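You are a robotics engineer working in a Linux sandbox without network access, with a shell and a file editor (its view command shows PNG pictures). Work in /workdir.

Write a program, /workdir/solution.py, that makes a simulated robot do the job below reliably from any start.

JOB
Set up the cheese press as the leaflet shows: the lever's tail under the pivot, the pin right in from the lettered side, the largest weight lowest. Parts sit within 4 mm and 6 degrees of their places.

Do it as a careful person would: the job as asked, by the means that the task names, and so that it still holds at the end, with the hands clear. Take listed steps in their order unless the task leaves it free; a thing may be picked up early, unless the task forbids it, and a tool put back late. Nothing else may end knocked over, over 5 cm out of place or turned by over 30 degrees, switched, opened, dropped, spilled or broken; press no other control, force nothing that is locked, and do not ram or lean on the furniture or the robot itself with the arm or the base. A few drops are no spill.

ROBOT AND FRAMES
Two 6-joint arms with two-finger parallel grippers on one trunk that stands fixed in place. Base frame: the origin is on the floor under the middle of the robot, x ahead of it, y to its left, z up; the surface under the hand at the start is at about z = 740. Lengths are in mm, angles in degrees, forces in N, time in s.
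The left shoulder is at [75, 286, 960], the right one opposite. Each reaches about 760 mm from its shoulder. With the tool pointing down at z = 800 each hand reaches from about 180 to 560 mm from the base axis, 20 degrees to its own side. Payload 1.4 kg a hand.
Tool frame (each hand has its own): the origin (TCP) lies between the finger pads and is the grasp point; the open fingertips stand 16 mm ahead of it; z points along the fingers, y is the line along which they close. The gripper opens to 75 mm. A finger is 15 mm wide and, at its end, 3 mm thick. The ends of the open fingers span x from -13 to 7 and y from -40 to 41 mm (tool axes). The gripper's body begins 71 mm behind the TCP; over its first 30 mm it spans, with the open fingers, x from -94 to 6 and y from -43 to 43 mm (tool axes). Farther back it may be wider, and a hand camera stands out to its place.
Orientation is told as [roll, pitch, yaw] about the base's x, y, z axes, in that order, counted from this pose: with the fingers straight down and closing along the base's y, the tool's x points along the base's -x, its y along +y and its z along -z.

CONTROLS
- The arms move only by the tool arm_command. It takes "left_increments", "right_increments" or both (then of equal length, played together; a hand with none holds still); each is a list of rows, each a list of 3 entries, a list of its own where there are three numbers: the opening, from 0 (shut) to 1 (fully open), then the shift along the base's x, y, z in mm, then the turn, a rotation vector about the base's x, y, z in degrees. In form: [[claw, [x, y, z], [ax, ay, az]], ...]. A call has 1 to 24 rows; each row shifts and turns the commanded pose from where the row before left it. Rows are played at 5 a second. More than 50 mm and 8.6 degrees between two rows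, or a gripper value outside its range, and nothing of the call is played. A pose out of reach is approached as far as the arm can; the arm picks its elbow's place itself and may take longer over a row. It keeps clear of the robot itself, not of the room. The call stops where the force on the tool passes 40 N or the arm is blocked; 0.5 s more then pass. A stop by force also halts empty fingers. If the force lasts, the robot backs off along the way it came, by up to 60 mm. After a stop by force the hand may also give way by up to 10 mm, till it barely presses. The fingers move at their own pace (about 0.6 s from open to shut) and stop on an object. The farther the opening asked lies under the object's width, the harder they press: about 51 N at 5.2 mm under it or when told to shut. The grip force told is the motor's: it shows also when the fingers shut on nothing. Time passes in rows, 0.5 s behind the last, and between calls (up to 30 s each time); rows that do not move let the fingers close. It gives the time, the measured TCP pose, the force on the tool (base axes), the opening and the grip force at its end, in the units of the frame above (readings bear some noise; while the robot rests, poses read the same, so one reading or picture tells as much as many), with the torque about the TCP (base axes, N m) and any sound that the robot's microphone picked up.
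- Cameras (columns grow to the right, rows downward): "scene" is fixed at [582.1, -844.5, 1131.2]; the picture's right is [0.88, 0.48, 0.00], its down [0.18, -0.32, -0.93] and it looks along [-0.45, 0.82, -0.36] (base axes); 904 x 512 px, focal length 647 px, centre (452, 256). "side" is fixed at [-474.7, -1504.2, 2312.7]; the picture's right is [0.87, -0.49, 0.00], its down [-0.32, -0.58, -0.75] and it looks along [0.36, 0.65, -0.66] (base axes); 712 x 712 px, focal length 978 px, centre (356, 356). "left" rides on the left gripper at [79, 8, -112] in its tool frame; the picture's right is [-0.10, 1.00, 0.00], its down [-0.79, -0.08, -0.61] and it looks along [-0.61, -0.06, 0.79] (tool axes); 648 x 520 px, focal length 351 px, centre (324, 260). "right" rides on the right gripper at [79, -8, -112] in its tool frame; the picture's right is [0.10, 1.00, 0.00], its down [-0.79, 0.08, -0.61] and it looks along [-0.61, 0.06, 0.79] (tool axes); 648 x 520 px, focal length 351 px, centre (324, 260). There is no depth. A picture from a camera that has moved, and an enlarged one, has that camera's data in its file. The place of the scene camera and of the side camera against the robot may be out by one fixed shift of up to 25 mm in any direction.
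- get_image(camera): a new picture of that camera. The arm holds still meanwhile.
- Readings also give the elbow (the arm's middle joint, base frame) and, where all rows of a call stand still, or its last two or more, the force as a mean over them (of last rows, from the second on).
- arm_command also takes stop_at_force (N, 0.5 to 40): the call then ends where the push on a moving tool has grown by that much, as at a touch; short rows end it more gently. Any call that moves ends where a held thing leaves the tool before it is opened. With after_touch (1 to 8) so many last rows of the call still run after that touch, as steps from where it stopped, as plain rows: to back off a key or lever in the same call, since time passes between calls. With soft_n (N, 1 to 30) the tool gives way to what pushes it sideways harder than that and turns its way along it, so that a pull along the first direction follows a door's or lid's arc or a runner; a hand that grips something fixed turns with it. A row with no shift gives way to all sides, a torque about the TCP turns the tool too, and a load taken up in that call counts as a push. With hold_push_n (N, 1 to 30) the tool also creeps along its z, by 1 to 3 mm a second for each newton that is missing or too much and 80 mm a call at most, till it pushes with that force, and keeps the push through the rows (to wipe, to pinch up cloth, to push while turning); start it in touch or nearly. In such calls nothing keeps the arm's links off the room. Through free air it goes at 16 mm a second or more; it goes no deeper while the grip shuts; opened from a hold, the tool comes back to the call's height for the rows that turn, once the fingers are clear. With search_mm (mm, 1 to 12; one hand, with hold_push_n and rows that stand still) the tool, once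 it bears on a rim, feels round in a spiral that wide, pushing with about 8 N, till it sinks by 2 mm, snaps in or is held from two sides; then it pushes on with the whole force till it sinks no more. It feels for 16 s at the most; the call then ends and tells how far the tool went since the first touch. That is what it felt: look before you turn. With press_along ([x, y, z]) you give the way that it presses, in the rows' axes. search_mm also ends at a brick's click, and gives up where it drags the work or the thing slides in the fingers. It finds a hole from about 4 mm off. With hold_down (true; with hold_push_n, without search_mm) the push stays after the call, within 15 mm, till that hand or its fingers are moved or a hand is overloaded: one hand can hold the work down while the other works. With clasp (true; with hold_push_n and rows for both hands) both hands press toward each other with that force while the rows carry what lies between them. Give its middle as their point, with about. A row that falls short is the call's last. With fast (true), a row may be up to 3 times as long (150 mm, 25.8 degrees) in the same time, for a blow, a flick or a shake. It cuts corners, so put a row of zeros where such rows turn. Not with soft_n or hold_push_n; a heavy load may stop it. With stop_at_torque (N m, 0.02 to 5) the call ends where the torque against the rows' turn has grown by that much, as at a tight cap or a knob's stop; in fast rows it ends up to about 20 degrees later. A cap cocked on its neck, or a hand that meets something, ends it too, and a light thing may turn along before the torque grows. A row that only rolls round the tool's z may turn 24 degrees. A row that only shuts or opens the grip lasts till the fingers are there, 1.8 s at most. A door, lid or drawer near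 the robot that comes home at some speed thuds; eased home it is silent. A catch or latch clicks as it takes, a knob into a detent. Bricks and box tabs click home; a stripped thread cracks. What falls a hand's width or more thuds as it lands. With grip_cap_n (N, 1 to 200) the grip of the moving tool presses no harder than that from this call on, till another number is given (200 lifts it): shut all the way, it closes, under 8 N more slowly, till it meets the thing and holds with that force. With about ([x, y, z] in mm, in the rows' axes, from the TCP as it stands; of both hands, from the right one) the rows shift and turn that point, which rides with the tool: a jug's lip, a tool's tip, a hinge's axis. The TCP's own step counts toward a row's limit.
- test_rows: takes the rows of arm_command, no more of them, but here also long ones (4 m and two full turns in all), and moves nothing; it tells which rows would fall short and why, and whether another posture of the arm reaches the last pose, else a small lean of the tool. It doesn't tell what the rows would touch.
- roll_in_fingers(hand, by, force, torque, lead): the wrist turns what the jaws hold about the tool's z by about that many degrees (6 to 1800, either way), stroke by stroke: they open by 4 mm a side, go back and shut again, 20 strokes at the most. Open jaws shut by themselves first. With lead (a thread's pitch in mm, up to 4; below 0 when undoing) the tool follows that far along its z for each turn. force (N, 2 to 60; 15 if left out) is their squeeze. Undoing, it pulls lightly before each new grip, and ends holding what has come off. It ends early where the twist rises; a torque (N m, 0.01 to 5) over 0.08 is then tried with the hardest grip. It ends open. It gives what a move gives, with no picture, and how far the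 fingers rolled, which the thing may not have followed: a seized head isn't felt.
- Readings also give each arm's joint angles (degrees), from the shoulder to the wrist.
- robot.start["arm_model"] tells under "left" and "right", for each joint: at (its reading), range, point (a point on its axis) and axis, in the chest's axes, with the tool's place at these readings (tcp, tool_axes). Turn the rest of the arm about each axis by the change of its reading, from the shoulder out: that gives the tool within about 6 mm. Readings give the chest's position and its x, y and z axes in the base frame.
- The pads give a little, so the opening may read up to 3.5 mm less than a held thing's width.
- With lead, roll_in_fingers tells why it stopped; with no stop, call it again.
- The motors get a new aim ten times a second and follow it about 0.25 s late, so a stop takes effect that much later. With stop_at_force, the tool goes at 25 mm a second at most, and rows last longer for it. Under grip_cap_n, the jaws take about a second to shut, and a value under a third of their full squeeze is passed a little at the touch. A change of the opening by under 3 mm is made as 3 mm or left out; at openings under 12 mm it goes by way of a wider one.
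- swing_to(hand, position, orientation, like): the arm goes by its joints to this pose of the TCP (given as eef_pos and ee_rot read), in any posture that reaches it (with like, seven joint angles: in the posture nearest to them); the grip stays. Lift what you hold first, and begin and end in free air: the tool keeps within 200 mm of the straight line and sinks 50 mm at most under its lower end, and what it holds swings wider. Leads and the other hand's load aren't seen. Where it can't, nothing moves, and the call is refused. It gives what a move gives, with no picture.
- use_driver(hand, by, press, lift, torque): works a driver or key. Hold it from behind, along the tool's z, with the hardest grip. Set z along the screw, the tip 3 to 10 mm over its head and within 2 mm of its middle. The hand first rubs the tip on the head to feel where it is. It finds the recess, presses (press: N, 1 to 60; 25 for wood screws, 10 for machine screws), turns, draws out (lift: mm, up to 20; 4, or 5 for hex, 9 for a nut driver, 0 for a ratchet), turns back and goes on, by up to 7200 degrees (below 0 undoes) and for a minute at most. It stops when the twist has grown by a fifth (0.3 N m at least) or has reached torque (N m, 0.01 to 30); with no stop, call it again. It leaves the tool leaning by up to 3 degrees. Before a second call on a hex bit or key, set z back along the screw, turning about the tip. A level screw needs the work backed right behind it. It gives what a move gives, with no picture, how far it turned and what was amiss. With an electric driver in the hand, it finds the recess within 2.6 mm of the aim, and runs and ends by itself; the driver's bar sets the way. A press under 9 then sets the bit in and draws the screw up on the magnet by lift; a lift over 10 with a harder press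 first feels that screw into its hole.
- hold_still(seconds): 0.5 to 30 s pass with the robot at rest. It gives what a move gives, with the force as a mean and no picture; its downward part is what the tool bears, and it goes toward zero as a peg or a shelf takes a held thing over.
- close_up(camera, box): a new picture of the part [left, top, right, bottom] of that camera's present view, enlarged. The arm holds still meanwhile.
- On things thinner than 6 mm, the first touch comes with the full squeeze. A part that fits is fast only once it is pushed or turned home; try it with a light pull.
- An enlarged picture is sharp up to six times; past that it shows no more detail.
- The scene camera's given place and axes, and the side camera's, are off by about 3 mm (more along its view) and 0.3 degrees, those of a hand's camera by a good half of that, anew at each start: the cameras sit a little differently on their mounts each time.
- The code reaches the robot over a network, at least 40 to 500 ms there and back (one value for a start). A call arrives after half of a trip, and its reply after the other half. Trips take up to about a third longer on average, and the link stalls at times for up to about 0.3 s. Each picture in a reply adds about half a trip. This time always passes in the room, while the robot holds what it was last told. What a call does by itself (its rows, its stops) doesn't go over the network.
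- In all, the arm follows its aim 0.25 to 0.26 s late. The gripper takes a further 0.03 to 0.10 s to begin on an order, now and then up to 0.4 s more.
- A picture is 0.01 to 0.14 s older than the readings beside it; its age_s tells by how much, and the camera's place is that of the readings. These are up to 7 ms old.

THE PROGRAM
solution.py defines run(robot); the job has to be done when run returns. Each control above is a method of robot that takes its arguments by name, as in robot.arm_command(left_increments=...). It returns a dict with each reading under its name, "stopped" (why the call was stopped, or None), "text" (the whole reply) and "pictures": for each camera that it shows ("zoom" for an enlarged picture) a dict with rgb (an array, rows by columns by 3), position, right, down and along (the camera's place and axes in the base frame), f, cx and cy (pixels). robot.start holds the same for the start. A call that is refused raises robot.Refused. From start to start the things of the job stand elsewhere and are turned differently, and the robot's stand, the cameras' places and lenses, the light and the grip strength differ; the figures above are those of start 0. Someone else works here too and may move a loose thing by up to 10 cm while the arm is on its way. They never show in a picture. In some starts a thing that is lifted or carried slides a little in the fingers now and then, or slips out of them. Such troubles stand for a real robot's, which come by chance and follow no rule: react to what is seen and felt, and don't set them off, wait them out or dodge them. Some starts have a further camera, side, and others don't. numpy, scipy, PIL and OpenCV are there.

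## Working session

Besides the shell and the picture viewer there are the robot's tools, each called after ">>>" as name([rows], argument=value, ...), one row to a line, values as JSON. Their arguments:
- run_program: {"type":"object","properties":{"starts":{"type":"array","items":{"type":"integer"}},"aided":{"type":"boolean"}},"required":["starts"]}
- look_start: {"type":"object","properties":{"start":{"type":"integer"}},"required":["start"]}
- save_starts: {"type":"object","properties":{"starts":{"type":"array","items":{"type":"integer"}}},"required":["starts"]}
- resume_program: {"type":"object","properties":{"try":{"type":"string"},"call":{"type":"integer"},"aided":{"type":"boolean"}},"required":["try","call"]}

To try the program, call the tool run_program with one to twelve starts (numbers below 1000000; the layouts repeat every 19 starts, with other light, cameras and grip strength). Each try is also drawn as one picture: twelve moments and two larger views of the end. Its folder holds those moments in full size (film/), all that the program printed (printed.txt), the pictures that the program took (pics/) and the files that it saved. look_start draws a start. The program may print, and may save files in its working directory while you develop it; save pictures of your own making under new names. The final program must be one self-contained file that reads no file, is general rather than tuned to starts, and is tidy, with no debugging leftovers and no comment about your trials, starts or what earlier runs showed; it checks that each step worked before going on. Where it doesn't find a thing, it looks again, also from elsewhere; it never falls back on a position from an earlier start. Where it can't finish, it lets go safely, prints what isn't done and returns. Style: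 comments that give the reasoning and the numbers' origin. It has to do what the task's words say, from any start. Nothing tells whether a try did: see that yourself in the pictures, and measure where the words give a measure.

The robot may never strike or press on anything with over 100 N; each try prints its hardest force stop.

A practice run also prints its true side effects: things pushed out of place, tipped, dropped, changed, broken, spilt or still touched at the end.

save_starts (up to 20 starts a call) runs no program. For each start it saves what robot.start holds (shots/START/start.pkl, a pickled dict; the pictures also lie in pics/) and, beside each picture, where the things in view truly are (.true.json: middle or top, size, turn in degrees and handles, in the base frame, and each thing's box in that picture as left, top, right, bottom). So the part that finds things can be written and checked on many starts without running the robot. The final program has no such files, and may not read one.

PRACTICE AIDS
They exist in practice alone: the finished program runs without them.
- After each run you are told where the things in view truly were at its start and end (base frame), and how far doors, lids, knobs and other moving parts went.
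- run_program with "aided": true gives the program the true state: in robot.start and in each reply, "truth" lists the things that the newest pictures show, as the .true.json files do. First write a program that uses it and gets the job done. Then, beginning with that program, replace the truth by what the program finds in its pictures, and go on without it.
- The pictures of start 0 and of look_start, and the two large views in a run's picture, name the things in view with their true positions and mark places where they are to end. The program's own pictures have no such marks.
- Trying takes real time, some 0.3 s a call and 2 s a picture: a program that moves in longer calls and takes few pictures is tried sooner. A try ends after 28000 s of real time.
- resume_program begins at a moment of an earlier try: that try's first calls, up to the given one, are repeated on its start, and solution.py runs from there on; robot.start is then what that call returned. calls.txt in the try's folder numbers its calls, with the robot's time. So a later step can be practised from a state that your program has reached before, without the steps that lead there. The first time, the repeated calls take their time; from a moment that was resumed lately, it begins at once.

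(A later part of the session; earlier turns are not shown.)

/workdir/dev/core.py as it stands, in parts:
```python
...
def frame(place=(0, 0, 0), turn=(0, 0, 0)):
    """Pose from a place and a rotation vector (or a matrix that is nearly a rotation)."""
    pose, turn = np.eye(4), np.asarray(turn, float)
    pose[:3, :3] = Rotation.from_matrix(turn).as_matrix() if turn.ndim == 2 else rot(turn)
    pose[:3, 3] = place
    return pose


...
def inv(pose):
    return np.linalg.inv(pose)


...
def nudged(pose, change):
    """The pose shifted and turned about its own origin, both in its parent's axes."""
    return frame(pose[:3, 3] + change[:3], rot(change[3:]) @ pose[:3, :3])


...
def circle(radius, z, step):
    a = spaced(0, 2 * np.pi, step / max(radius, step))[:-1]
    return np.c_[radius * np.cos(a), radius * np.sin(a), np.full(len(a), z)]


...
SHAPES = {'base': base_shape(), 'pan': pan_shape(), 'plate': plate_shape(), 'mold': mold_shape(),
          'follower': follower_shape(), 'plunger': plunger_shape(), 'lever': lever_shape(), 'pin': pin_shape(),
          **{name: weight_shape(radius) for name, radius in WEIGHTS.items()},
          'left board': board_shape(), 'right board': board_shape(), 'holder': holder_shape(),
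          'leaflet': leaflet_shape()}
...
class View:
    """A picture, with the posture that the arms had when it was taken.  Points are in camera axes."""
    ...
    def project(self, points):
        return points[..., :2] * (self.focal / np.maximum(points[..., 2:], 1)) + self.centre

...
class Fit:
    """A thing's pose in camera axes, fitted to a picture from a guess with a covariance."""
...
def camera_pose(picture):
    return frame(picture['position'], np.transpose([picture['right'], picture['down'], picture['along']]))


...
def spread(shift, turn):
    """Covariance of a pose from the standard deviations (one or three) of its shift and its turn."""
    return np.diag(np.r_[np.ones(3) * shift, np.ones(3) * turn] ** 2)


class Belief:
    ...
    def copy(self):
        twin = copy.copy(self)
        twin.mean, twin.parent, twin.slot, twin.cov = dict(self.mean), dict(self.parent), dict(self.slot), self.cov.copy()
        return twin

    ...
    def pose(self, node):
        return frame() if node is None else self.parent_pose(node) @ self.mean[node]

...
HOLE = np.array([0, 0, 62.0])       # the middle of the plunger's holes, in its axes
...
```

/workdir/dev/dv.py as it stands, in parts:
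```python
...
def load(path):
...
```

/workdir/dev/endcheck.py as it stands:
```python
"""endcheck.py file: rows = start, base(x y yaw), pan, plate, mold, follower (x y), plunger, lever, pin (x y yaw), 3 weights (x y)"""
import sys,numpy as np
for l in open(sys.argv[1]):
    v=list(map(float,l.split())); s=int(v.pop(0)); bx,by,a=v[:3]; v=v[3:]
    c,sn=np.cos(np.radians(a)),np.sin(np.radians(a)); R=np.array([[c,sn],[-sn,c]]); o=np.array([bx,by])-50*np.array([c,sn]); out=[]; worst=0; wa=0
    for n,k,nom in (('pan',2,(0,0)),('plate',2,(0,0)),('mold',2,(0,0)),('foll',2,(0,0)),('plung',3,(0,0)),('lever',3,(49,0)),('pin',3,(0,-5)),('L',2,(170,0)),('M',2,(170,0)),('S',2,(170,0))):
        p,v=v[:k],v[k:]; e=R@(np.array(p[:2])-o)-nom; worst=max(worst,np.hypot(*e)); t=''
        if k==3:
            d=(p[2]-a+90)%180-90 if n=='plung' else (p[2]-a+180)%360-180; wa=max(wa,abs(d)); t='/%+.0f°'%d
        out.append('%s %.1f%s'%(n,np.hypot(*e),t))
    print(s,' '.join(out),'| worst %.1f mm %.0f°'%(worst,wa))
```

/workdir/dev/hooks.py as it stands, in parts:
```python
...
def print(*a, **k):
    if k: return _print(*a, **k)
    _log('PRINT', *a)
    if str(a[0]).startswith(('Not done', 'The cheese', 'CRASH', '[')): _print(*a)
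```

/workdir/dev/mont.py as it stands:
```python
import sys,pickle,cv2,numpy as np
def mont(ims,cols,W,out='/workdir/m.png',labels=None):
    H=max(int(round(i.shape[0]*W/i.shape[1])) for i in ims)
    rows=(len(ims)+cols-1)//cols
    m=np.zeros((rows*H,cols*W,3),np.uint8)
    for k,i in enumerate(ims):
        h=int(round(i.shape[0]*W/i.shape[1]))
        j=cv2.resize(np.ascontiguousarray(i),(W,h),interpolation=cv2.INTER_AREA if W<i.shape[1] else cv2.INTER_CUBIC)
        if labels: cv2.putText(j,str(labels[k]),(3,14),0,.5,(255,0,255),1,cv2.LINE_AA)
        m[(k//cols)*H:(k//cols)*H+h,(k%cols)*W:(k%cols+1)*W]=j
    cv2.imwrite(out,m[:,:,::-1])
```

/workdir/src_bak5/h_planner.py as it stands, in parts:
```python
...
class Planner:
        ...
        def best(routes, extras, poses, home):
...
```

View /workdir/m.png

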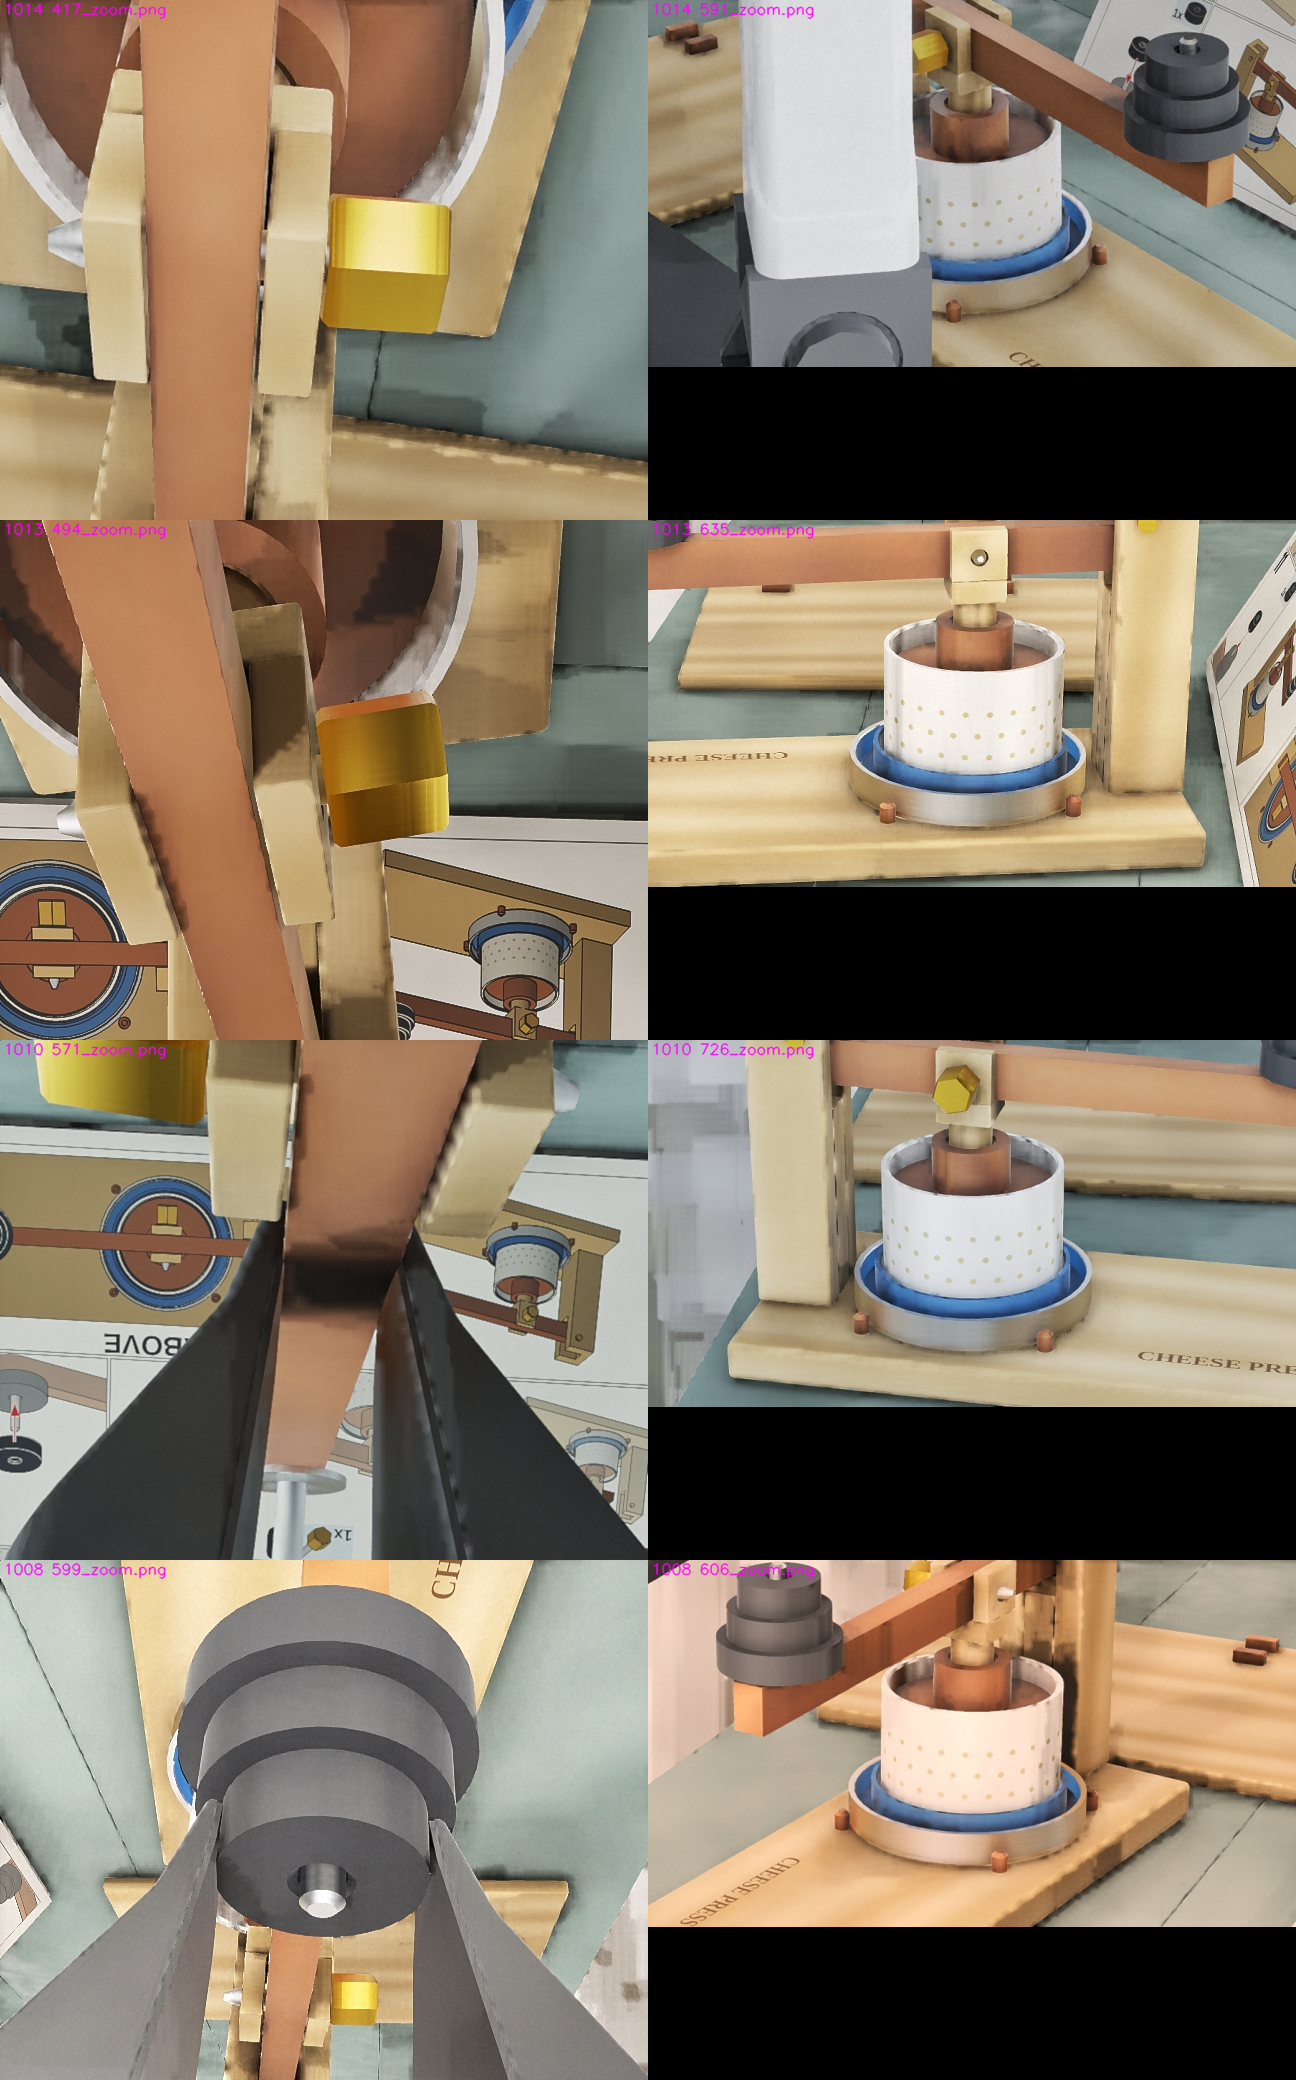

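```bash
cd /workdir/dev; python3 -c "
import json;d=json.load(open('../shots/317/pics/000_scene.true.json'));print([t for t in (d if isinstance(d,list) else d['things']) if 'pin' in t['name']])"; cat ../runs/034_start1014/pics/417_zoom.json; grep -h "HOME pin" ../runs/02[68]*/log.txt | cut -c14-140 | head -40
```

```text
[{'name': 'plunger pin', 'centre': [361.0, -324.0, 759.0], 'size': [18.0, 21.0, 60.0], 'yaw': -88.0, 'tilt': 90, 'foot_top_z': [745.0, 773.0], 'box': [293, 337, 327, 364]}]
{"position": [347.7, -131.0, 1051.7], "right": [-0.9931, -0.0939, -0.0692], "down": [-0.1067, 0.4908, 0.8648], "along": [-0.0472, 0.8662, -0.4974], "f": 1172.5, "cx": 293.9, "cy": 766.0, "age_s": 0.04}655    HOME pin true [ -1.2 -15.3 150. ] est-true [ 1.3 -0.4 -0.4] turn [14.1 10.3 90.9]
85    HOME pin true [  1.9 -17.2 150. ] est-true [ 0.8 -0.3 -0.9] turn [ 2.  -1.7 89.4]
587    HOME pin true [  0.5 -18.8 150. ] est-true [ 1.3  0.3 -0.5] turn [ 2.3 -1.7 88.7]
67    HOME pin true [ -1.6 -18.3 150. ] est-true [ 0.5  0.1 -0.4] turn [ 2.6 -1.5 90. ]
97    HOME pin true [  0.2 -16.7 150. ] est-true [ 0.4 -0.5 -0.4] turn [ 3.1 -0.7 90.2]
73    HOME pin true [  2.4 -17.5 150. ] est-true [-0.   0.8 -0.4] turn [ 2.5 -1.3 90.7]
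41    HOME pin true [  1.5 -17.8 150. ] est-true [ 0.2 -0.1 -0.6] turn [ -9.2 -13.3  88.4]
86    HOME pin true [ -1.4 -17.2 150. ] est-true [ 0.4 -0.1 -0.1] turn [ 1.7 -2.  90. ]
34    HOME pin true [ -0.1 -17.4 150. ] est-true [ 0.7  0.4 -0.8] turn [25.6 21.5 89.5]
40    HOME pin true [  0. -17. 150.] est-true [ 0.3  0.5 -0.8] turn [ 3.3 -1.2 91.7]
80    HOME pin true [ -0.1 -16.7 150. ] est-true [ 1.2  0.1 -0.5] turn [ 2.6 -1.5 90.2]
77    HOME pin true [  0.5 -16.4 150. ] est-true [ 1.4 -0.5 -0.5] turn [ 2.9 -1.6 90.4]
18    HOME pin true [ -0.8 -17.  150. ] est-true [ 0.5  0.8 -0.5] turn [14.4  9.5 90.3]
479    HOME pin true [ -1.1 -18.9 150. ] est-true [ 1.1  1.1 -0.6] turn [ 2.8 -1.7 90.1]
37    HOME pin true [  0.7 -17.8 150. ] est-true [ 0.   0.8 -0.5] turn [ 2.5 -1.9 90.4]
715    HOME pin true [ -0.1 -17.4 150. ] est-true [-0.2  0.3 -0.7] turn [25.4 20.9 89.2]
42    HOME pin true [  0.5 -14.7 150. ] est-true [ 0.9  1.2 -0.8] turn [14.  10.6 92.9]
43    HOME pin true [ -0.2 -16.6 150. ] est-true [ 1.2 -0.2 -0.4] turn [ 2.  -2.1 90.5]
608    HOME pin true [  1.  -17.6 150. ] est-true [ 0.4  0.6 -0.5] turn [ 1.4 -2.7 90.3]
```

```bash
cd /workdir/dev; cat > t87.py <<'EOF'
from dv import *
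import json
np.set_printoptions(suppress=True,precision=1)
ims=[]
for s,n,xy,a in ((1014,417,(358,-17),-91),(1013,494,(488,62),-169)):
    p=json.load(open(f'../runs/034_start{s}/pics/{n}_zoom.json')); p['rgb']=cv2.imread(f'../runs/034_start{s}/pics/{n}_zoom.png')[:,:,::-1].copy()
    v=View('right',p,None); cam=inv(camera_pose(p)); best=None; rnd=np.random.default_rng(0)
    g0=cam@frame([*xy,827.5],a*Z)
    for k in range(60):
        g=nudged(g0,rnd.normal(size=6)*[10,10,8,1,1,1]); lever=g@frame(50*Z)
        f=Fit(v,'plunger',g,spread(4,2),[(SHAPES['lever'],lever,.5)])
        if best is None or f.quality*f.share>best.quality*best.share: best=f
    for k in range(2): best=Fit(v,'plunger',best.pose,spread(.7,1),[(SHAPES['lever'],best.pose@frame(50*Z),.5)])
    pl=best.pose; sol=[(SHAPES['plunger'],pl,.5),(SHAPES['lever'],pl@frame(50*Z),.5)]
    pin=max((Fit(v,'pin',pl@frame(HOLE-17.5*Y,90*Z)@frame(turn=r*X),spread(1,[4,4,4]),sol) for r in range(-30,30,8)),key=lambda f:f.quality)
    rel=inv(pl)@pin.pose; ax=rel[:3,0]
    print(s,'q %.2f %.2f'%(best.quality,pin.quality),'pin at',rel[:3,3],'yaw %.1f droop %.1f'%(np.degrees(-ax[0]),np.degrees(ax[2])),'roll %.0f'%np.degrees(np.arcsin(rel[2,1])))
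    im=p['rgb'].copy()
    for f in (best,pin):
        for u in v.project(f.outline.points): cv2.circle(im,(int(u[0]),int(u[1])),1,(255,0,0),-1)
    ims.append(im)
mont(ims,2,648)
EOF
OMP_NUM_THREADS=1 python3 t87.py
```

```text
1014 q 0.84 0.90 pin at [  0.8 -17.5  61.7] yaw -0.2 droop 2.4 roll 1
1013 q 0.76 0.88 pin at [  1.1 -18.   61.6] yaw -0.2 droop 3.1 roll -2
```

View /workdir/m.png

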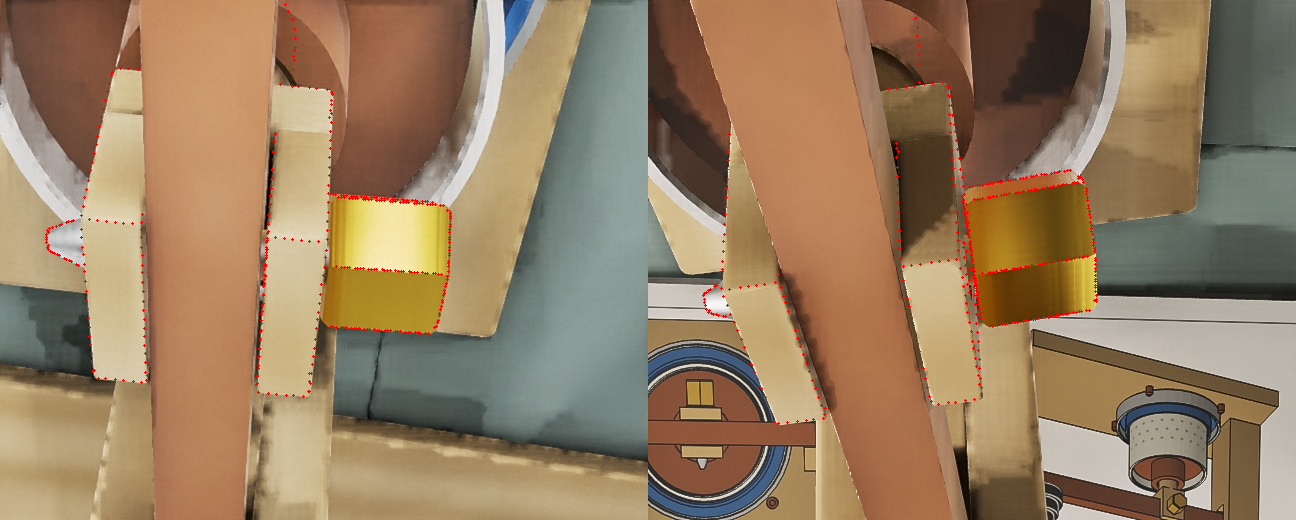

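```bash
cd /workdir; cmp solution.py final_v14.py && echo same
```

```text
same
```

>>> run_program(starts=[1019,1020,1021,1022,1023,1024,1025,2014,2016,2017,2019,2025])

```text
start 1019: the program ran to its end; ended at 994 s after 588 calls; force stops 0; side effects: none; picture: runs/035_start1019/film.png
truly, at the start (base frame, mm): cheese press base middle [528.0, 50.0, 832.0], turned -87.0 degrees; whey pan middle [416.0, 322.0, 759.0], turned -89.0 degrees; draining plate middle [571.0, 325.0, 760.0], turned -89.0 degrees; cheese mold middle [389.0, -215.0, 784.0], turned 19.0 degrees; curd follower middle [535.0, -205.0, 768.0], turned -90.0 degrees; forked plunger middle [628.0, -234.0, 788.0], turned -104.0 degrees; press lever middle [488.0, 438.0, 787.0], turned 1.0 degrees; plunger pin middle [407.0, -317.0, 759.0], turned -90.0 degrees; large iron weight middle [485.0, -317.0, 757.0], turned -90.0 degrees; medium iron weight middle [555.0, -317.0, 757.0], turned -90.0 degrees; small iron weight middle [615.0, -317.0, 757.0], turned -90.0 degrees; cheese press parts board middle [491.0, 353.0, 749.0], turned -89.0 degrees; cheese press parts board middle [505.0, -255.0, 752.0], turned -90.0 degrees
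truly, at the end (base frame, mm): cheese press base middle [528.0, 50.0, 832.0], turned -87.0 degrees; whey pan middle [525.0, 100.0, 771.0], turned -55.0 degrees; draining plate middle [525.0, 102.0, 776.0], turned -116.0 degrees; cheese mold middle [525.0, 102.0, 805.0], turned 105.0 degrees; curd follower middle [524.0, 101.0, 833.0], turned -71.0 degrees; forked plunger middle [525.0, 101.0, 865.0], turned -87.0 degrees; press lever middle [528.0, 50.0, 913.0], turned -87.0 degrees; plunger pin middle [519.0, 99.0, 889.0], turned -89.0 degrees; large iron weight middle [535.0, -70.0, 907.0], turned 4.0 degrees; medium iron weight middle [535.0, -71.0, 921.0], turned 19.0 degrees; small iron weight middle [535.0, -72.0, 935.0], turned 17.0 degrees; cheese press parts board middle [491.0, 353.0, 749.0], turned -89.0 degrees; cheese press parts board middle [505.0, -255.0, 752.0], turned -90.0 degrees
The cheese press is set up.

start 1020: the program ran to its end; ended at 1087 s after 537 calls; force stops 0; side effects: none; picture: runs/035_start1020/film.png
truly, at the start (base frame, mm): cheese press base middle [483.0, 60.0, 832.0], turned -92.0 degrees; whey pan middle [364.0, 305.0, 759.0], turned 88.0 degrees; draining plate middle [516.0, 323.0, 760.0], turned 176.0 degrees; cheese mold middle [369.0, -217.0, 784.0], turned -88.0 degrees; curd follower middle [488.0, -196.0, 768.0], turned 7.0 degrees; forked plunger middle [569.0, -203.0, 788.0], turned -88.0 degrees; press lever middle [446.0, 442.0, 787.0], turned 1.0 degrees; plunger pin middle [361.0, -324.0, 759.0], turned -88.0 degrees; large iron weight middle [439.0, -321.0, 757.0], turned -88.0 degrees; medium iron weight middle [509.0, -318.0, 757.0], turned -88.0 degrees; small iron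 weight middle [602.0, -259.0, 757.0], turned 46.0 degrees; cheese press parts board middle [448.0, 357.0, 749.0], turned -89.0 degrees; cheese press parts board middle [456.0, -258.0, 752.0], turned -88.0 degrees; blue t-shirt middle [635.0, -516.0, 768.0], its own corners (two of the hem, then the upper outer ends) [[572.0, -498.0, 742.0], [601.0, -585.0, 742.0], [631.0, -612.0, 741.0], [591.0, -434.0, 741.0]], the middle of its top edge [735.0, -537.0, 742.0], 20% lying open
truly, at the end (base frame, mm): cheese press base middle [483.0, 60.0, 832.0], turned -92.0 degrees; whey pan middle [485.0, 110.0, 771.0], turned 27.0 degrees; draining plate middle [486.0, 111.0, 776.0], turned 5.0 degrees; cheese mold middle [486.0, 112.0, 805.0], turned -23.0 degrees; curd follower middle [486.0, 111.0, 833.0], turned 39.0 degrees; forked plunger middle [485.0, 111.0, 865.0], turned -92.0 degrees; press lever middle [484.0, 60.0, 913.0], turned -92.0 degrees; plunger pin middle [480.0, 111.0, 889.0], turned -94.0 degrees; large iron weight middle [479.0, -60.0, 907.0], turned -1.0 degrees; medium iron weight middle [479.0, -60.0, 921.0], turned -119.0 degrees; small iron weight middle [479.0, -61.0, 935.0], turned 89.0 degrees; cheese press parts board middle [448.0, 357.0, 749.0], turned -89.0 degrees; cheese press parts board middle [456.0, -258.0, 752.0], turned -88.0 degrees; blue t-shirt middle [635.0, -516.0, 768.0], its own corners (two of the hem, then the upper outer ends) [[572.0, -498.0, 742.0], [601.0, -585.0, 742.0], [631.0, -612.0, 741.0], [591.0, -434.0, 741.0]], the middle of its top edge [735.0, -537.0, 742.0], 20% lying open
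The cheese press is set up.

start 1021: the program ran to its end; ended at 1162 s after 643 calls; force stops 0; side effects: none; picture: runs/035_start1021/film.png
truly, at the start (base frame, mm): cheese press base middle [402.0, -55.0, 832.0], turned -92.0 degrees; whey pan middle [318.0, 230.0, 759.0], turned -135.0 degrees; draining plate middle [481.0, 238.0, 760.0], turned -90.0 degrees; cheese mold middle [315.0, -315.0, 784.0], turned -86.0 degrees; curd follower middle [429.0, -302.0, 768.0], turned -86.0 degrees; forked plunger middle [514.0, -297.0, 788.0], turned -86.0 degrees; press lever middle [400.0, 353.0, 787.0], turned 0.0 degrees; plunger pin middle [309.0, -423.0, 759.0], turned -86.0 degrees; large iron weight middle [387.0, -417.0, 757.0], turned -86.0 degrees; medium iron weight middle [457.0, -413.0, 757.0], turned -86.0 degrees; small iron weight middle [541.0, -385.0, 757.0], turned -124.0 degrees; cheese press parts board middle [401.0, 268.0, 749.0], turned -90.0 degrees; cheese press parts board middle [403.0, -354.0, 752.0], turned -86.0 degrees; cheese press leaflet middle [684.0, -42.0, 873.0], turned -88.0 degrees
truly, at the end (base frame, mm): cheese press base middle [402.0, -55.0, 832.0], turned -92.0 degrees; whey pan middle [403.0, -6.0, 771.0], turned 172.0 degrees; draining plate middle [403.0, -5.0, 776.0], turned -151.0 degrees; cheese mold middle [404.0, -5.0, 805.0], turned -38.0 degrees; curd follower middle [403.0, -5.0, 833.0], turned 121.0 degrees; forked plunger middle [403.0, -6.0, 865.0], turned 88.0 degrees; press lever middle [402.0, -55.0, 913.0], turned -92.0 degrees; plunger pin middle [397.0, -6.0, 889.0], turned -91.0 degrees; large iron weight middle [397.0, -176.0, 907.0], turned -176.0 degrees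; medium iron weight middle [397.0, -176.0, 921.0], turned -36.0 degrees; small iron weight middle [397.0, -177.0, 935.0], turned 113.0 degrees; cheese press parts board middle [403.0, -354.0, 752.0], turned -86.0 degrees; cheese press parts board middle [401.0, 268.0, 749.0], turned -90.0 degrees; blue t-shirt middle [585.0, -616.0, 768.0], its own corners (two of the hem, then the upper outer ends) [[522.0, -598.0, 742.0], [551.0, -685.0, 742.0], [581.0, -712.0, 741.0], [541.0, -533.0, 741.0]], the middle of its top edge [685.0, -637.0, 742.0], 20% lying open
small weight: the right arm stopped short (stopped in row 9 (right hand): the held thing left the tool; the commanded pose is now the measured one)
The cheese press is set up.

start 1022: the program ran to its end; ended at 1252 s after 617 calls; force stops 0; side effects: none; picture: runs/035_start1022/film.png
truly, at the start (base frame, mm): cheese press base middle [528.0, -115.0, 832.0], turned -90.0 degrees; whey pan middle [415.0, 179.0, 759.0], turned -88.0 degrees; draining plate middle [571.0, 160.0, 760.0], turned -19.0 degrees; cheese mold middle [420.0, -360.0, 784.0], turned -90.0 degrees; curd follower middle [535.0, -355.0, 768.0], turned -90.0 degrees; forked plunger middle [620.0, -355.0, 788.0], turned -90.0 degrees; press lever middle [486.0, 296.0, 787.0], turned 2.0 degrees; plunger pin middle [407.0, -467.0, 759.0], turned -90.0 degrees; large iron weight middle [485.0, -467.0, 757.0], turned -90.0 degrees; medium iron weight middle [555.0, -467.0, 757.0], turned -90.0 degrees; small iron weight middle [615.0, -425.0, 757.0], turned 165.0 degrees; cheese press parts board middle [489.0, 211.0, 749.0], turned -88.0 degrees; cheese press parts board middle [505.0, -405.0, 752.0],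 turned -90.0 degrees
truly, at the end (base frame, mm): cheese press base middle [528.0, -115.0, 832.0], turned -90.0 degrees; whey pan middle [527.0, -64.0, 771.0], turned 124.0 degrees; draining plate middle [528.0, -64.0, 776.0], turned 24.0 degrees; cheese mold middle [528.0, -64.0, 805.0], turned -61.0 degrees; curd follower middle [528.0, -65.0, 833.0], turned -86.0 degrees; forked plunger middle [528.0, -65.0, 865.0], turned -89.0 degrees; press lever middle [528.0, -114.0, 913.0], turned -89.0 degrees; plunger pin middle [521.0, -66.0, 889.0], turned -93.0 degrees; large iron weight middle [529.0, -235.0, 907.0], turned 179.0 degrees; medium iron weight middle [529.0, -236.0, 921.0], turned -152.0 degrees; small iron weight middle [528.0, -235.0, 935.0], turned -134.0 degrees; cheese press parts board middle [505.0, -405.0, 752.0], turned -90.0 degrees; cheese press parts board middle [489.0, 211.0, 749.0], turned -88.0 degrees
pan: the pan is not where it was
large weight: the right arm stopped short (stopped in row 14 (right hand): the held thing left the tool; the commanded pose is now the measured one)
The cheese press is set up.

start 1023: the program ran to its end; ended at 974 s after 557 calls; force stops 0; side effects: none; picture: runs/035_start1023/film.png
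truly, at the start (base frame, mm): cheese press base middle [428.0, -58.0, 832.0], turned -93.0 degrees; whey pan middle [370.0, 221.0, 759.0], turned -84.0 degrees; draining plate middle [524.0, 237.0, 760.0], turned -84.0 degrees; cheese mold middle [341.0, -303.0, 784.0], turned -142.0 degrees; curd follower middle [485.0, -305.0, 768.0], turned -90.0 degrees; forked plunger middle [601.0, -335.0, 788.0], turned -43.0 degrees; press lever middle [432.0, 343.0, 787.0], turned 6.0 degrees; plunger pin middle [357.0, -417.0, 759.0], turned -90.0 degrees; large iron weight middle [435.0, -417.0, 757.0], turned -90.0 degrees; medium iron weight middle [505.0, -417.0, 757.0], turned -90.0 degrees; small iron weight middle [598.0, -407.0, 757.0], turned 173.0 degrees; cheese press parts board middle [442.0, 259.0, 749.0], turned -84.0 degrees; cheese press parts board middle [455.0, -355.0, 752.0], turned -90.0 degrees
truly, at the end (base frame, mm): cheese press base middle [428.0, -58.0, 832.0], turned -93.0 degrees; whey pan middle [431.0, -9.0, 771.0], turned -45.0 degrees; draining plate middle [431.0, -8.0, 776.0], turned -130.0 degrees; cheese mold middle [431.0, -7.0, 805.0], turned -63.0 degrees; curd follower middle [431.0, -8.0, 833.0], turned 146.0 degrees; forked plunger middle [431.0, -8.0, 865.0], turned 87.0 degrees; press lever middle [428.0, -58.0, 913.0], turned -94.0 degrees; plunger pin middle [425.0, -9.0, 889.0], turned -93.0 degrees; large iron weight middle [420.0, -178.0, 907.0], turned -166.0 degrees; medium iron weight middle [420.0, -178.0, 921.0], turned 175.0 degrees; small iron weight middle [421.0, -179.0, 935.0], turned -146.0 degrees; cheese press parts board middle [455.0, -355.0, 752.0], turned -90.0 degrees; cheese press parts board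 middle [442.0, 259.0, 749.0], turned -84.0 degrees
plate: the left arm stopped short (stopped in row 6 (left hand): the held thing left the tool; the commanded pose is now the measured one)
The cheese press is set up.

start 1024: the program ran to its end; ended at 1102 s after 605 calls; force stops 0; side effects: none; picture: runs/035_start1024/film.png
truly, at the start (base frame, mm): cheese press base middle [395.0, -96.0, 832.0], turned -79.0 degrees; whey pan middle [243.0, 198.0, 759.0], turned 84.0 degrees; draining plate middle [426.0, 179.0, 760.0], turned -95.0 degrees; cheese mold middle [270.0, -360.0, 784.0], turned -90.0 degrees; curd follower middle [385.0, -355.0, 768.0], turned -90.0 degrees; forked plunger middle [470.0, -355.0, 788.0], turned -90.0 degrees; press lever middle [354.0, 300.0, 787.0], turned -5.0 degrees; plunger pin middle [257.0, -467.0, 759.0], turned -90.0 degrees; large iron weight middle [335.0, -467.0, 757.0], turned -90.0 degrees; medium iron weight middle [405.0, -467.0, 757.0], turned -90.0 degrees; small iron weight middle [465.0, -467.0, 757.0], turned -90.0 degrees; cheese press parts board middle [355.0, -405.0, 752.0], turned -90.0 degrees; cheese press parts board middle [349.0, 215.0, 749.0], turned -95.0 degrees; cheese press leaflet middle [631.0, -97.0, 873.0], turned -91.0 degrees
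truly, at the end (base frame, mm): cheese press base middle [395.0, -96.0, 832.0], turned -79.0 degrees; whey pan middle [387.0, -47.0, 771.0], turned -21.0 degrees; draining plate middle [386.0, -48.0, 776.0], turned -85.0 degrees; cheese mold middle [387.0, -47.0, 805.0], turned -80.0 degrees; curd follower middle [386.0, -48.0, 834.0], turned 130.0 degrees; forked plunger middle [386.0, -48.0, 865.0], turned 101.0 degrees; press lever middle [395.0, -96.0, 913.0], turned -80.0 degrees; plunger pin middle [381.0, -49.0, 889.0], turned -83.0 degrees; large iron weight middle [417.0, -215.0, 907.0], turned -6.0 degrees; medium iron weight middle [417.0, -216.0, 921.0], turned -63.0 degrees; small iron weight middle [417.0, -216.0, 935.0], turned 26.0 degrees; cheese press parts board middle [355.0, -405.0, 752.0], turned -90.0 degrees; cheese press parts board middle [349.0, 215.0, 749.0], turned -95.0 degrees; blue t-shirt middle [535.0, -666.0, 768.0], its own corners (two of the hem, then the upper outer ends) [[472.0, -648.0, 742.0], [501.0, -735.0, 742.0], [531.0, -762.0, 741.0], [491.0, -584.0, 741.0]], the middle of its top edge [635.0, -687.0, 742.0], 20% lying open
The cheese press is set up.

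start 1025: the program ran to its end; ended at 1150 s after 667 calls; force stops 0; side effects: none; picture: runs/035_start1025/film.png
truly, at the start (base frame, mm): cheese press base middle [344.0, 97.0, 832.0], turned -100.0 degrees; whey pan middle [250.0, 365.0, 759.0], turned 1.0 degrees; draining plate middle [410.0, 364.0, 760.0], turned 14.0 degrees; cheese mold middle [270.0, -160.0, 784.0], turned -90.0 degrees; curd follower middle [385.0, -155.0, 768.0], turned -90.0 degrees; forked plunger middle [479.0, -211.0, 788.0], turned 149.0 degrees; press lever middle [354.0, 490.0, 787.0], turned 0.0 degrees; plunger pin middle [257.0, -267.0, 759.0], turned -90.0 degrees; large iron weight middle [335.0, -267.0, 757.0], turned -90.0 degrees; medium iron weight middle [433.0, -282.0, 757.0], turned 105.0 degrees; small iron weight middle [496.0, -273.0, 757.0], turned -88.0 degrees; cheese press parts board middle [355.0, -205.0, 752.0], turned -90.0 degrees; cheese press parts board middle [355.0, 405.0, 749.0], turned -90.0 degrees; cheese press leaflet middle [638.0, 65.0, 873.0], turned -86.0 degrees
truly, at the end (base frame, mm): cheese press base middle [344.0, 97.0, 832.0], turned -100.0 degrees; whey pan middle [352.0, 147.0, 771.0], turned -37.0 degrees; draining plate middle [353.0, 147.0, 776.0], turned -56.0 degrees; cheese mold middle [354.0, 147.0, 805.0], turned 164.0 degrees; curd follower middle [353.0, 147.0, 833.0], turned -43.0 degrees; forked plunger middle [353.0, 147.0, 865.0], turned -100.0 degrees; press lever middle [344.0, 96.0, 913.0], turned -100.0 degrees; plunger pin middle [347.0, 147.0, 889.0], turned -103.0 degrees; large iron weight middle [324.0, -24.0, 907.0], turned -111.0 degrees; medium iron weight middle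 [323.0, -23.0, 921.0], turned -172.0 degrees; small iron weight middle [324.0, -23.0, 935.0], turned -111.0 degrees; cheese press parts board middle [355.0, 405.0, 749.0], turned -90.0 degrees; cheese press parts board middle [355.0, -205.0, 752.0], turned -90.0 degrees; blue t-shirt middle [535.0, -466.0, 768.0], its own corners (two of the hem, then the upper outer ends) [[472.0, -448.0, 742.0], [501.0, -535.0, 742.0], [531.0, -562.0, 741.0], [491.0, -384.0, 741.0]], the middle of its top edge [635.0, -487.0, 742.0], 20% lying open
The cheese press is set up.

start 2014: the program ran to its end; ended at 727 s after 360 calls; force stops 0; side effects: none; picture: runs/035_start2014/film.png
truly, at the start (base frame, mm): cheese press base middle [330.0, -42.0, 832.0], turned -87.0 degrees; whey pan middle [222.0, 231.0, 759.0], turned -88.0 degrees; draining plate middle [376.0, 237.0, 760.0], turned -88.0 degrees; cheese mold middle [213.0, -296.0, 784.0], turned -32.0 degrees; curd follower middle [335.0, -305.0, 768.0], turned -90.0 degrees; forked plunger middle [420.0, -305.0, 788.0], turned -90.0 degrees; press lever middle [292.0, 349.0, 787.0], turned 2.0 degrees; plunger pin middle [207.0, -417.0, 759.0], turned -90.0 degrees; large iron weight middle [285.0, -417.0, 757.0], turned -90.0 degrees; medium iron weight middle [355.0, -417.0, 757.0], turned -90.0 degrees; small iron weight middle [459.0, -382.0, 756.0], turned 131.0 degrees; cheese press parts board middle [305.0, -355.0, 752.0], turned -90.0 degrees; cheese press parts board middle [295.0, 264.0, 749.0], turned -88.0 degrees; cheese press leaflet middle [581.0, -13.0, 873.0], turned -90.0 degrees; blue t-shirt middle [485.0, -616.0, 768.0], its own corners (two of the hem, then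 the upper outer ends) [[422.0, -598.0, 742.0], [451.0, -685.0, 742.0], [481.0, -712.0, 741.0], [441.0, -534.0, 741.0]], the middle of its top edge [585.0, -637.0, 742.0], 20% lying open
truly, at the end (base frame, mm): cheese press base middle [330.0, -42.0, 832.0], turned -87.0 degrees; whey pan middle [327.0, 8.0, 771.0], turned -133.0 degrees; draining plate middle [327.0, 8.0, 776.0], turned -102.0 degrees; cheese mold middle [328.0, 8.0, 805.0], turned -118.0 degrees; curd follower middle [327.0, 9.0, 834.0], turned 138.0 degrees; forked plunger middle [328.0, 10.0, 866.0], turned -87.0 degrees; press lever middle [331.0, -41.0, 914.0], turned -87.0 degrees; plunger pin middle [207.0, -417.0, 759.0], turned -90.0 degrees; large iron weight middle [285.0, -417.0, 757.0], turned -90.0 degrees; medium iron weight middle [355.0, -417.0, 757.0], turned -90.0 degrees; small iron weight middle [459.0, -382.0, 756.0], turned 132.0 degrees; cheese press parts board middle [305.0, -355.0, 752.0], turned -90.0 degrees; cheese press parts board middle [295.0, 264.0, 749.0], turned -88.0 degrees; blue t-shirt middle [485.0, -616.0, 768.0], its own corners (two of the hem, then the upper outer ends) [[422.0, -598.0, 742.0], [451.0, -685.0, 742.0], [481.0, -712.0, 741.0], [441.0, -534.0, 741.0]], the middle of its top edge [585.0, -637.0, 742.0], 20% lying open
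lever: the lever has slid in the fingers
pin: no hand can reach the pin and bring it on
pin: the pin is not where it was left
pin: no hand can reach the pin and bring it on
pin: the pin is not where it was left
pin: no hand can reach the pin and bring it on
pin: no hand can reach the pin and bring it on
pin: no hand can reach the pin and bring it on
pin: no hand can reach the pin and bring it on
pin: no hand can reach the pin and bring it on
pin: no hand can reach the pin and bring it on
pin: no hand can reach the pin and bring it on
pin: no hand can reach the pin and bring it on
pin: no hand can reach the pin and bring it on
Giving up: the pin would not go to its place
Not done: pin, large weight, medium weight, small weight

start 2016: the program ran to its end; ended at 1130 s after 627 calls; force stops 0; side effects: none; picture: runs/035_start2016/film.png
truly, at the start (base frame, mm): cheese press base middle [506.0, -51.0, 832.0], turned -88.0 degrees; whey pan middle [419.0, 237.0, 759.0], turned -92.0 degrees; draining plate middle [574.0, 232.0, 760.0], turned -92.0 degrees; cheese mold middle [391.0, -301.0, 784.0], turned 35.0 degrees; curd follower middle [551.0, -282.0, 768.0], turned 108.0 degrees; forked plunger middle [650.0, -343.0, 788.0], turned -26.0 degrees; press lever middle [497.0, 350.0, 787.0], turned -2.0 degrees; plunger pin middle [407.0, -417.0, 759.0], turned -90.0 degrees; large iron weight middle [485.0, -417.0, 757.0], turned -90.0 degrees; medium iron weight middle [555.0, -417.0, 757.0], turned -90.0 degrees; small iron weight middle [644.0, -435.0, 757.0], turned 148.0 degrees; cheese press parts board middle [495.0, 265.0, 749.0], turned -92.0 degrees; cheese press parts board middle [505.0, -355.0, 752.0], turned -90.0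 degrees
truly, at the end (base frame, mm): cheese press base middle [506.0, -51.0, 832.0], turned -88.0 degrees; whey pan middle [504.0, -2.0, 771.0], turned 133.0 degrees; draining plate middle [504.0, -1.0, 776.0], turned -60.0 degrees; cheese mold middle [505.0, 0.0, 805.0], turned 70.0 degrees; curd follower middle [505.0, 1.0, 833.0], turned 109.0 degrees; forked plunger middle [505.0, 0.0, 865.0], turned 91.0 degrees; press lever middle [507.0, -51.0, 913.0], turned -88.0 degrees; plunger pin middle [500.0, -1.0, 889.0], turned -89.0 degrees; large iron weight middle [511.0, -172.0, 907.0], turned -50.0 degrees; medium iron weight middle [511.0, -172.0, 921.0], turned -136.0 degrees; small iron weight middle [510.0, -172.0, 935.0], turned 103.0 degrees; cheese press parts board middle [505.0, -355.0, 752.0], turned -90.0 degrees; cheese press parts board middle [495.0, 265.0, 749.0], turned -92.0 degrees
lever: the left arm stopped short (stopped in row 12 (left hand): the held thing left the tool; the commanded pose is now the measured one)
The cheese press is set up.

start 2017: the program ran to its end; ended at 1050 s after 650 calls; force stops 0; side effects: none; picture: runs/035_start2017/film.png
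truly, at the start (base frame, mm): cheese press base middle [491.0, -71.0, 832.0], turned -5.0 degrees; whey pan middle [386.0, 212.0, 759.0], turned -57.0 degrees; draining plate middle [551.0, 216.0, 760.0], turned -90.0 degrees; cheese mold middle [403.0, -307.0, 784.0], turned -177.0 degrees; curd follower middle [535.0, -305.0, 768.0], turned -90.0 degrees; forked plunger middle [620.0, -305.0, 788.0], turned -90.0 degrees; press lever middle [471.0, 331.0, 787.0], turned 0.0 degrees; plunger pin middle [407.0, -417.0, 759.0], turned -90.0 degrees; large iron weight middle [485.0, -417.0, 757.0], turned -90.0 degrees; medium iron weight middle [555.0, -417.0, 757.0], turned -90.0 degrees; small iron weight middle [632.0, -361.0, 757.0], turned 32.0 degrees; cheese press parts board middle [471.0, 246.0, 749.0], turned -90.0 degrees; cheese press parts board middle [505.0, -355.0, 752.0], turned -90.0 degrees
truly, at the end (base frame, mm): cheese press base middle [491.0, -71.0, 832.0], turned -5.0 degrees; whey pan middle [442.0, -66.0, 771.0], turned -126.0 degrees; draining plate middle [441.0, -65.0, 776.0], turned -101.0 degrees; cheese mold middle [442.0, -65.0, 805.0], turned -91.0 degrees; curd follower middle [441.0, -66.0, 833.0], turned 135.0 degrees; forked plunger middle [441.0, -66.0, 865.0], turned -6.0 degrees; press lever middle [491.0, -70.0, 913.0], turned -5.0 degrees; plunger pin middle [441.0, -72.0, 889.0], turned -9.0 degrees; large iron weight middle [611.0, -81.0, 907.0], turned -125.0 degrees; medium iron weight middle [612.0, -82.0, 921.0], turned -126.0 degrees; small iron weight middle [611.0, -82.0, 935.0], turned 11.0 degrees; cheese press parts board middle [505.0, -355.0, 752.0], turned -90.0 degrees; cheese press parts board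 middle [471.0, 246.0, 749.0], turned -90.0 degrees
The cheese press is set up.

start 2019: the program ran to its end; ended at 876 s after 527 calls; force stops 0; side effects: none; picture: runs/035_start2019/film.png
truly, at the start (base frame, mm): cheese press base middle [446.0, 39.0, 832.0], turned -1.0 degrees; whey pan middle [371.0, 383.0, 759.0], turned -93.0 degrees; draining plate middle [504.0, 275.0, 757.0], turned 174.0 degrees; cheese mold middle [325.0, -166.0, 784.0], turned -12.0 degrees; curd follower middle [485.0, -155.0, 768.0], turned -90.0 degrees; forked plunger middle [570.0, -155.0, 788.0], turned -90.0 degrees; press lever middle [452.0, 494.0, 787.0], turned -3.0 degrees; plunger pin middle [357.0, -267.0, 759.0], turned -90.0 degrees; large iron weight middle [435.0, -267.0, 757.0], turned -90.0 degrees; medium iron weight middle [505.0, -267.0, 757.0], turned -90.0 degrees; small iron weight middle [584.0, -277.0, 757.0], turned -49.0 degrees; cheese press parts board middle [455.0, -205.0, 752.0], turned -90.0 degrees; cheese press parts board middle [448.0, 409.0, 749.0], turned -93.0 degrees; blue t-shirt middle [635.0, -466.0, 768.0], its own corners (two of the hem, then the upper outer ends) [[572.0, -448.0, 742.0], [601.0, -535.0, 742.0], [631.0, -562.0, 741.0], [591.0, -384.0, 741.0]], the middle of its top edge [735.0, -487.0, 742.0], 20% lying open
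truly, at the end (base frame, mm): cheese press base middle [446.0, 39.0, 832.0], turned -1.0 degrees; whey pan middle [395.0, 40.0, 771.0], turned 42.0 degrees; draining plate middle [394.0, 40.0, 776.0], turned 129.0 degrees; cheese mold middle [395.0, 40.0, 805.0], turned 42.0 degrees; curd follower middle [395.0, 41.0, 834.0], turned -75.0 degrees; forked plunger middle [396.0, 41.0, 865.0], turned 0.0 degrees; press lever middle [446.0, 39.0, 913.0], turned -1.0 degrees; plunger pin middle [396.0, 35.0, 889.0], turned -3.0 degrees; large iron weight middle [567.0, 37.0, 907.0], turned -107.0 degrees; medium iron weight middle [566.0, 36.0, 921.0], turned -105.0 degrees; small iron weight middle [567.0, 37.0, 935.0], turned -95.0 degrees; cheese press parts board middle [448.0, 409.0, 749.0], turned -93.0 degrees; cheese press parts board middle [454.0, -205.0, 752.0], turned -90.0 degrees; blue t-shirt middle [635.0, -466.0, 768.0], its own corners (two of the hem, then the upper outer ends) [[572.0, -448.0, 742.0], [601.0, -535.0, 742.0], [631.0, -562.0, 741.0], [591.0, -384.0, 741.0]], the middle of its top edge [735.0, -487.0, 742.0], 20% lying open
The cheese press is set up.

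start 2025: the program ran to its end; ended at 978 s after 550 calls; force stops 0; side effects: none; picture: runs/035_start2025/film.png
truly, at the start (base frame, mm): cheese press base middle [385.0, -99.0, 832.0], turned -178.0 degrees; whey pan middle [300.0, 162.0, 759.0], turned -18.0 degrees; draining plate middle [457.0, 193.0, 760.0], turned -91.0 degrees; cheese mold middle [296.0, -289.0, 784.0], turned 139.0 degrees; curd follower middle [435.0, -305.0, 768.0], turned -90.0 degrees; forked plunger middle [545.0, -354.0, 788.0], turned 57.0 degrees; press lever middle [377.0, 309.0, 787.0], turned -1.0 degrees; plunger pin middle [307.0, -417.0, 759.0], turned -90.0 degrees; large iron weight middle [385.0, -417.0, 757.0], turned -90.0 degrees; medium iron weight middle [455.0, -417.0, 757.0], turned -90.0 degrees; small iron weight middle [548.0, -417.0, 757.0], turned -93.0 degrees; cheese press parts board middle [377.0, 224.0, 749.0], turned -91.0 degrees; cheese press parts board middle [405.0, -355.0, 752.0], turned -90.0 degrees; cheese press leaflet middle [688.0, -23.0, 873.0], turned -92.0 degrees; blue t-shirt middle [585.0, -616.0, 768.0], its own corners (two of the hem, then the upper outer ends) [[522.0, -598.0, 742.0], [551.0, -685.0, 742.0], [581.0, -712.0, 741.0], [541.0, -534.0, 741.0]], the middle of its top edge [685.0, -637.0, 742.0], 20% lying open
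truly, at the end (base frame, mm): cheese press base middle [385.0, -99.0, 832.0], turned -178.0 degrees; whey pan middle [435.0, -96.0, 771.0], turned -91.0 degrees; draining plate middle [435.0, -98.0, 776.0], turned -148.0 degrees; cheese mold middle [436.0, -97.0, 805.0], turned -160.0 degrees; curd follower middle [436.0, -96.0, 833.0], turned 108.0 degrees; forked plunger middle [435.0, -96.0, 865.0], turned 3.0 degrees; press lever middle [385.0, -99.0, 913.0], turned -177.0 degrees; plunger pin middle [434.0, -91.0, 889.0], turned -178.0 degrees; large iron weight middle [265.0, -104.0, 907.0], turned -146.0 degrees; medium iron weight middle [265.0, -104.0, 921.0], turned 3.0 degrees; small iron weight middle [264.0, -104.0, 935.0], turned -62.0 degrees; cheese press parts board middle [405.0, -355.0, 752.0], turned -90.0 degrees; cheese press parts board middle [377.0, 224.0, 749.0], turned -91.0 degrees; blue t-shirt middle [585.0, -616.0, 768.0], its own corners (two of the hem, then the upper outer ends) [[522.0, -598.0, 742.0], [551.0, -685.0, 742.0], [581.0, -712.0, 741.0], [541.0, -534.0, 741.0]], the middle of its top edge [685.0, -637.0, 742.0], 20% lying open
The cheese press is set up.
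```

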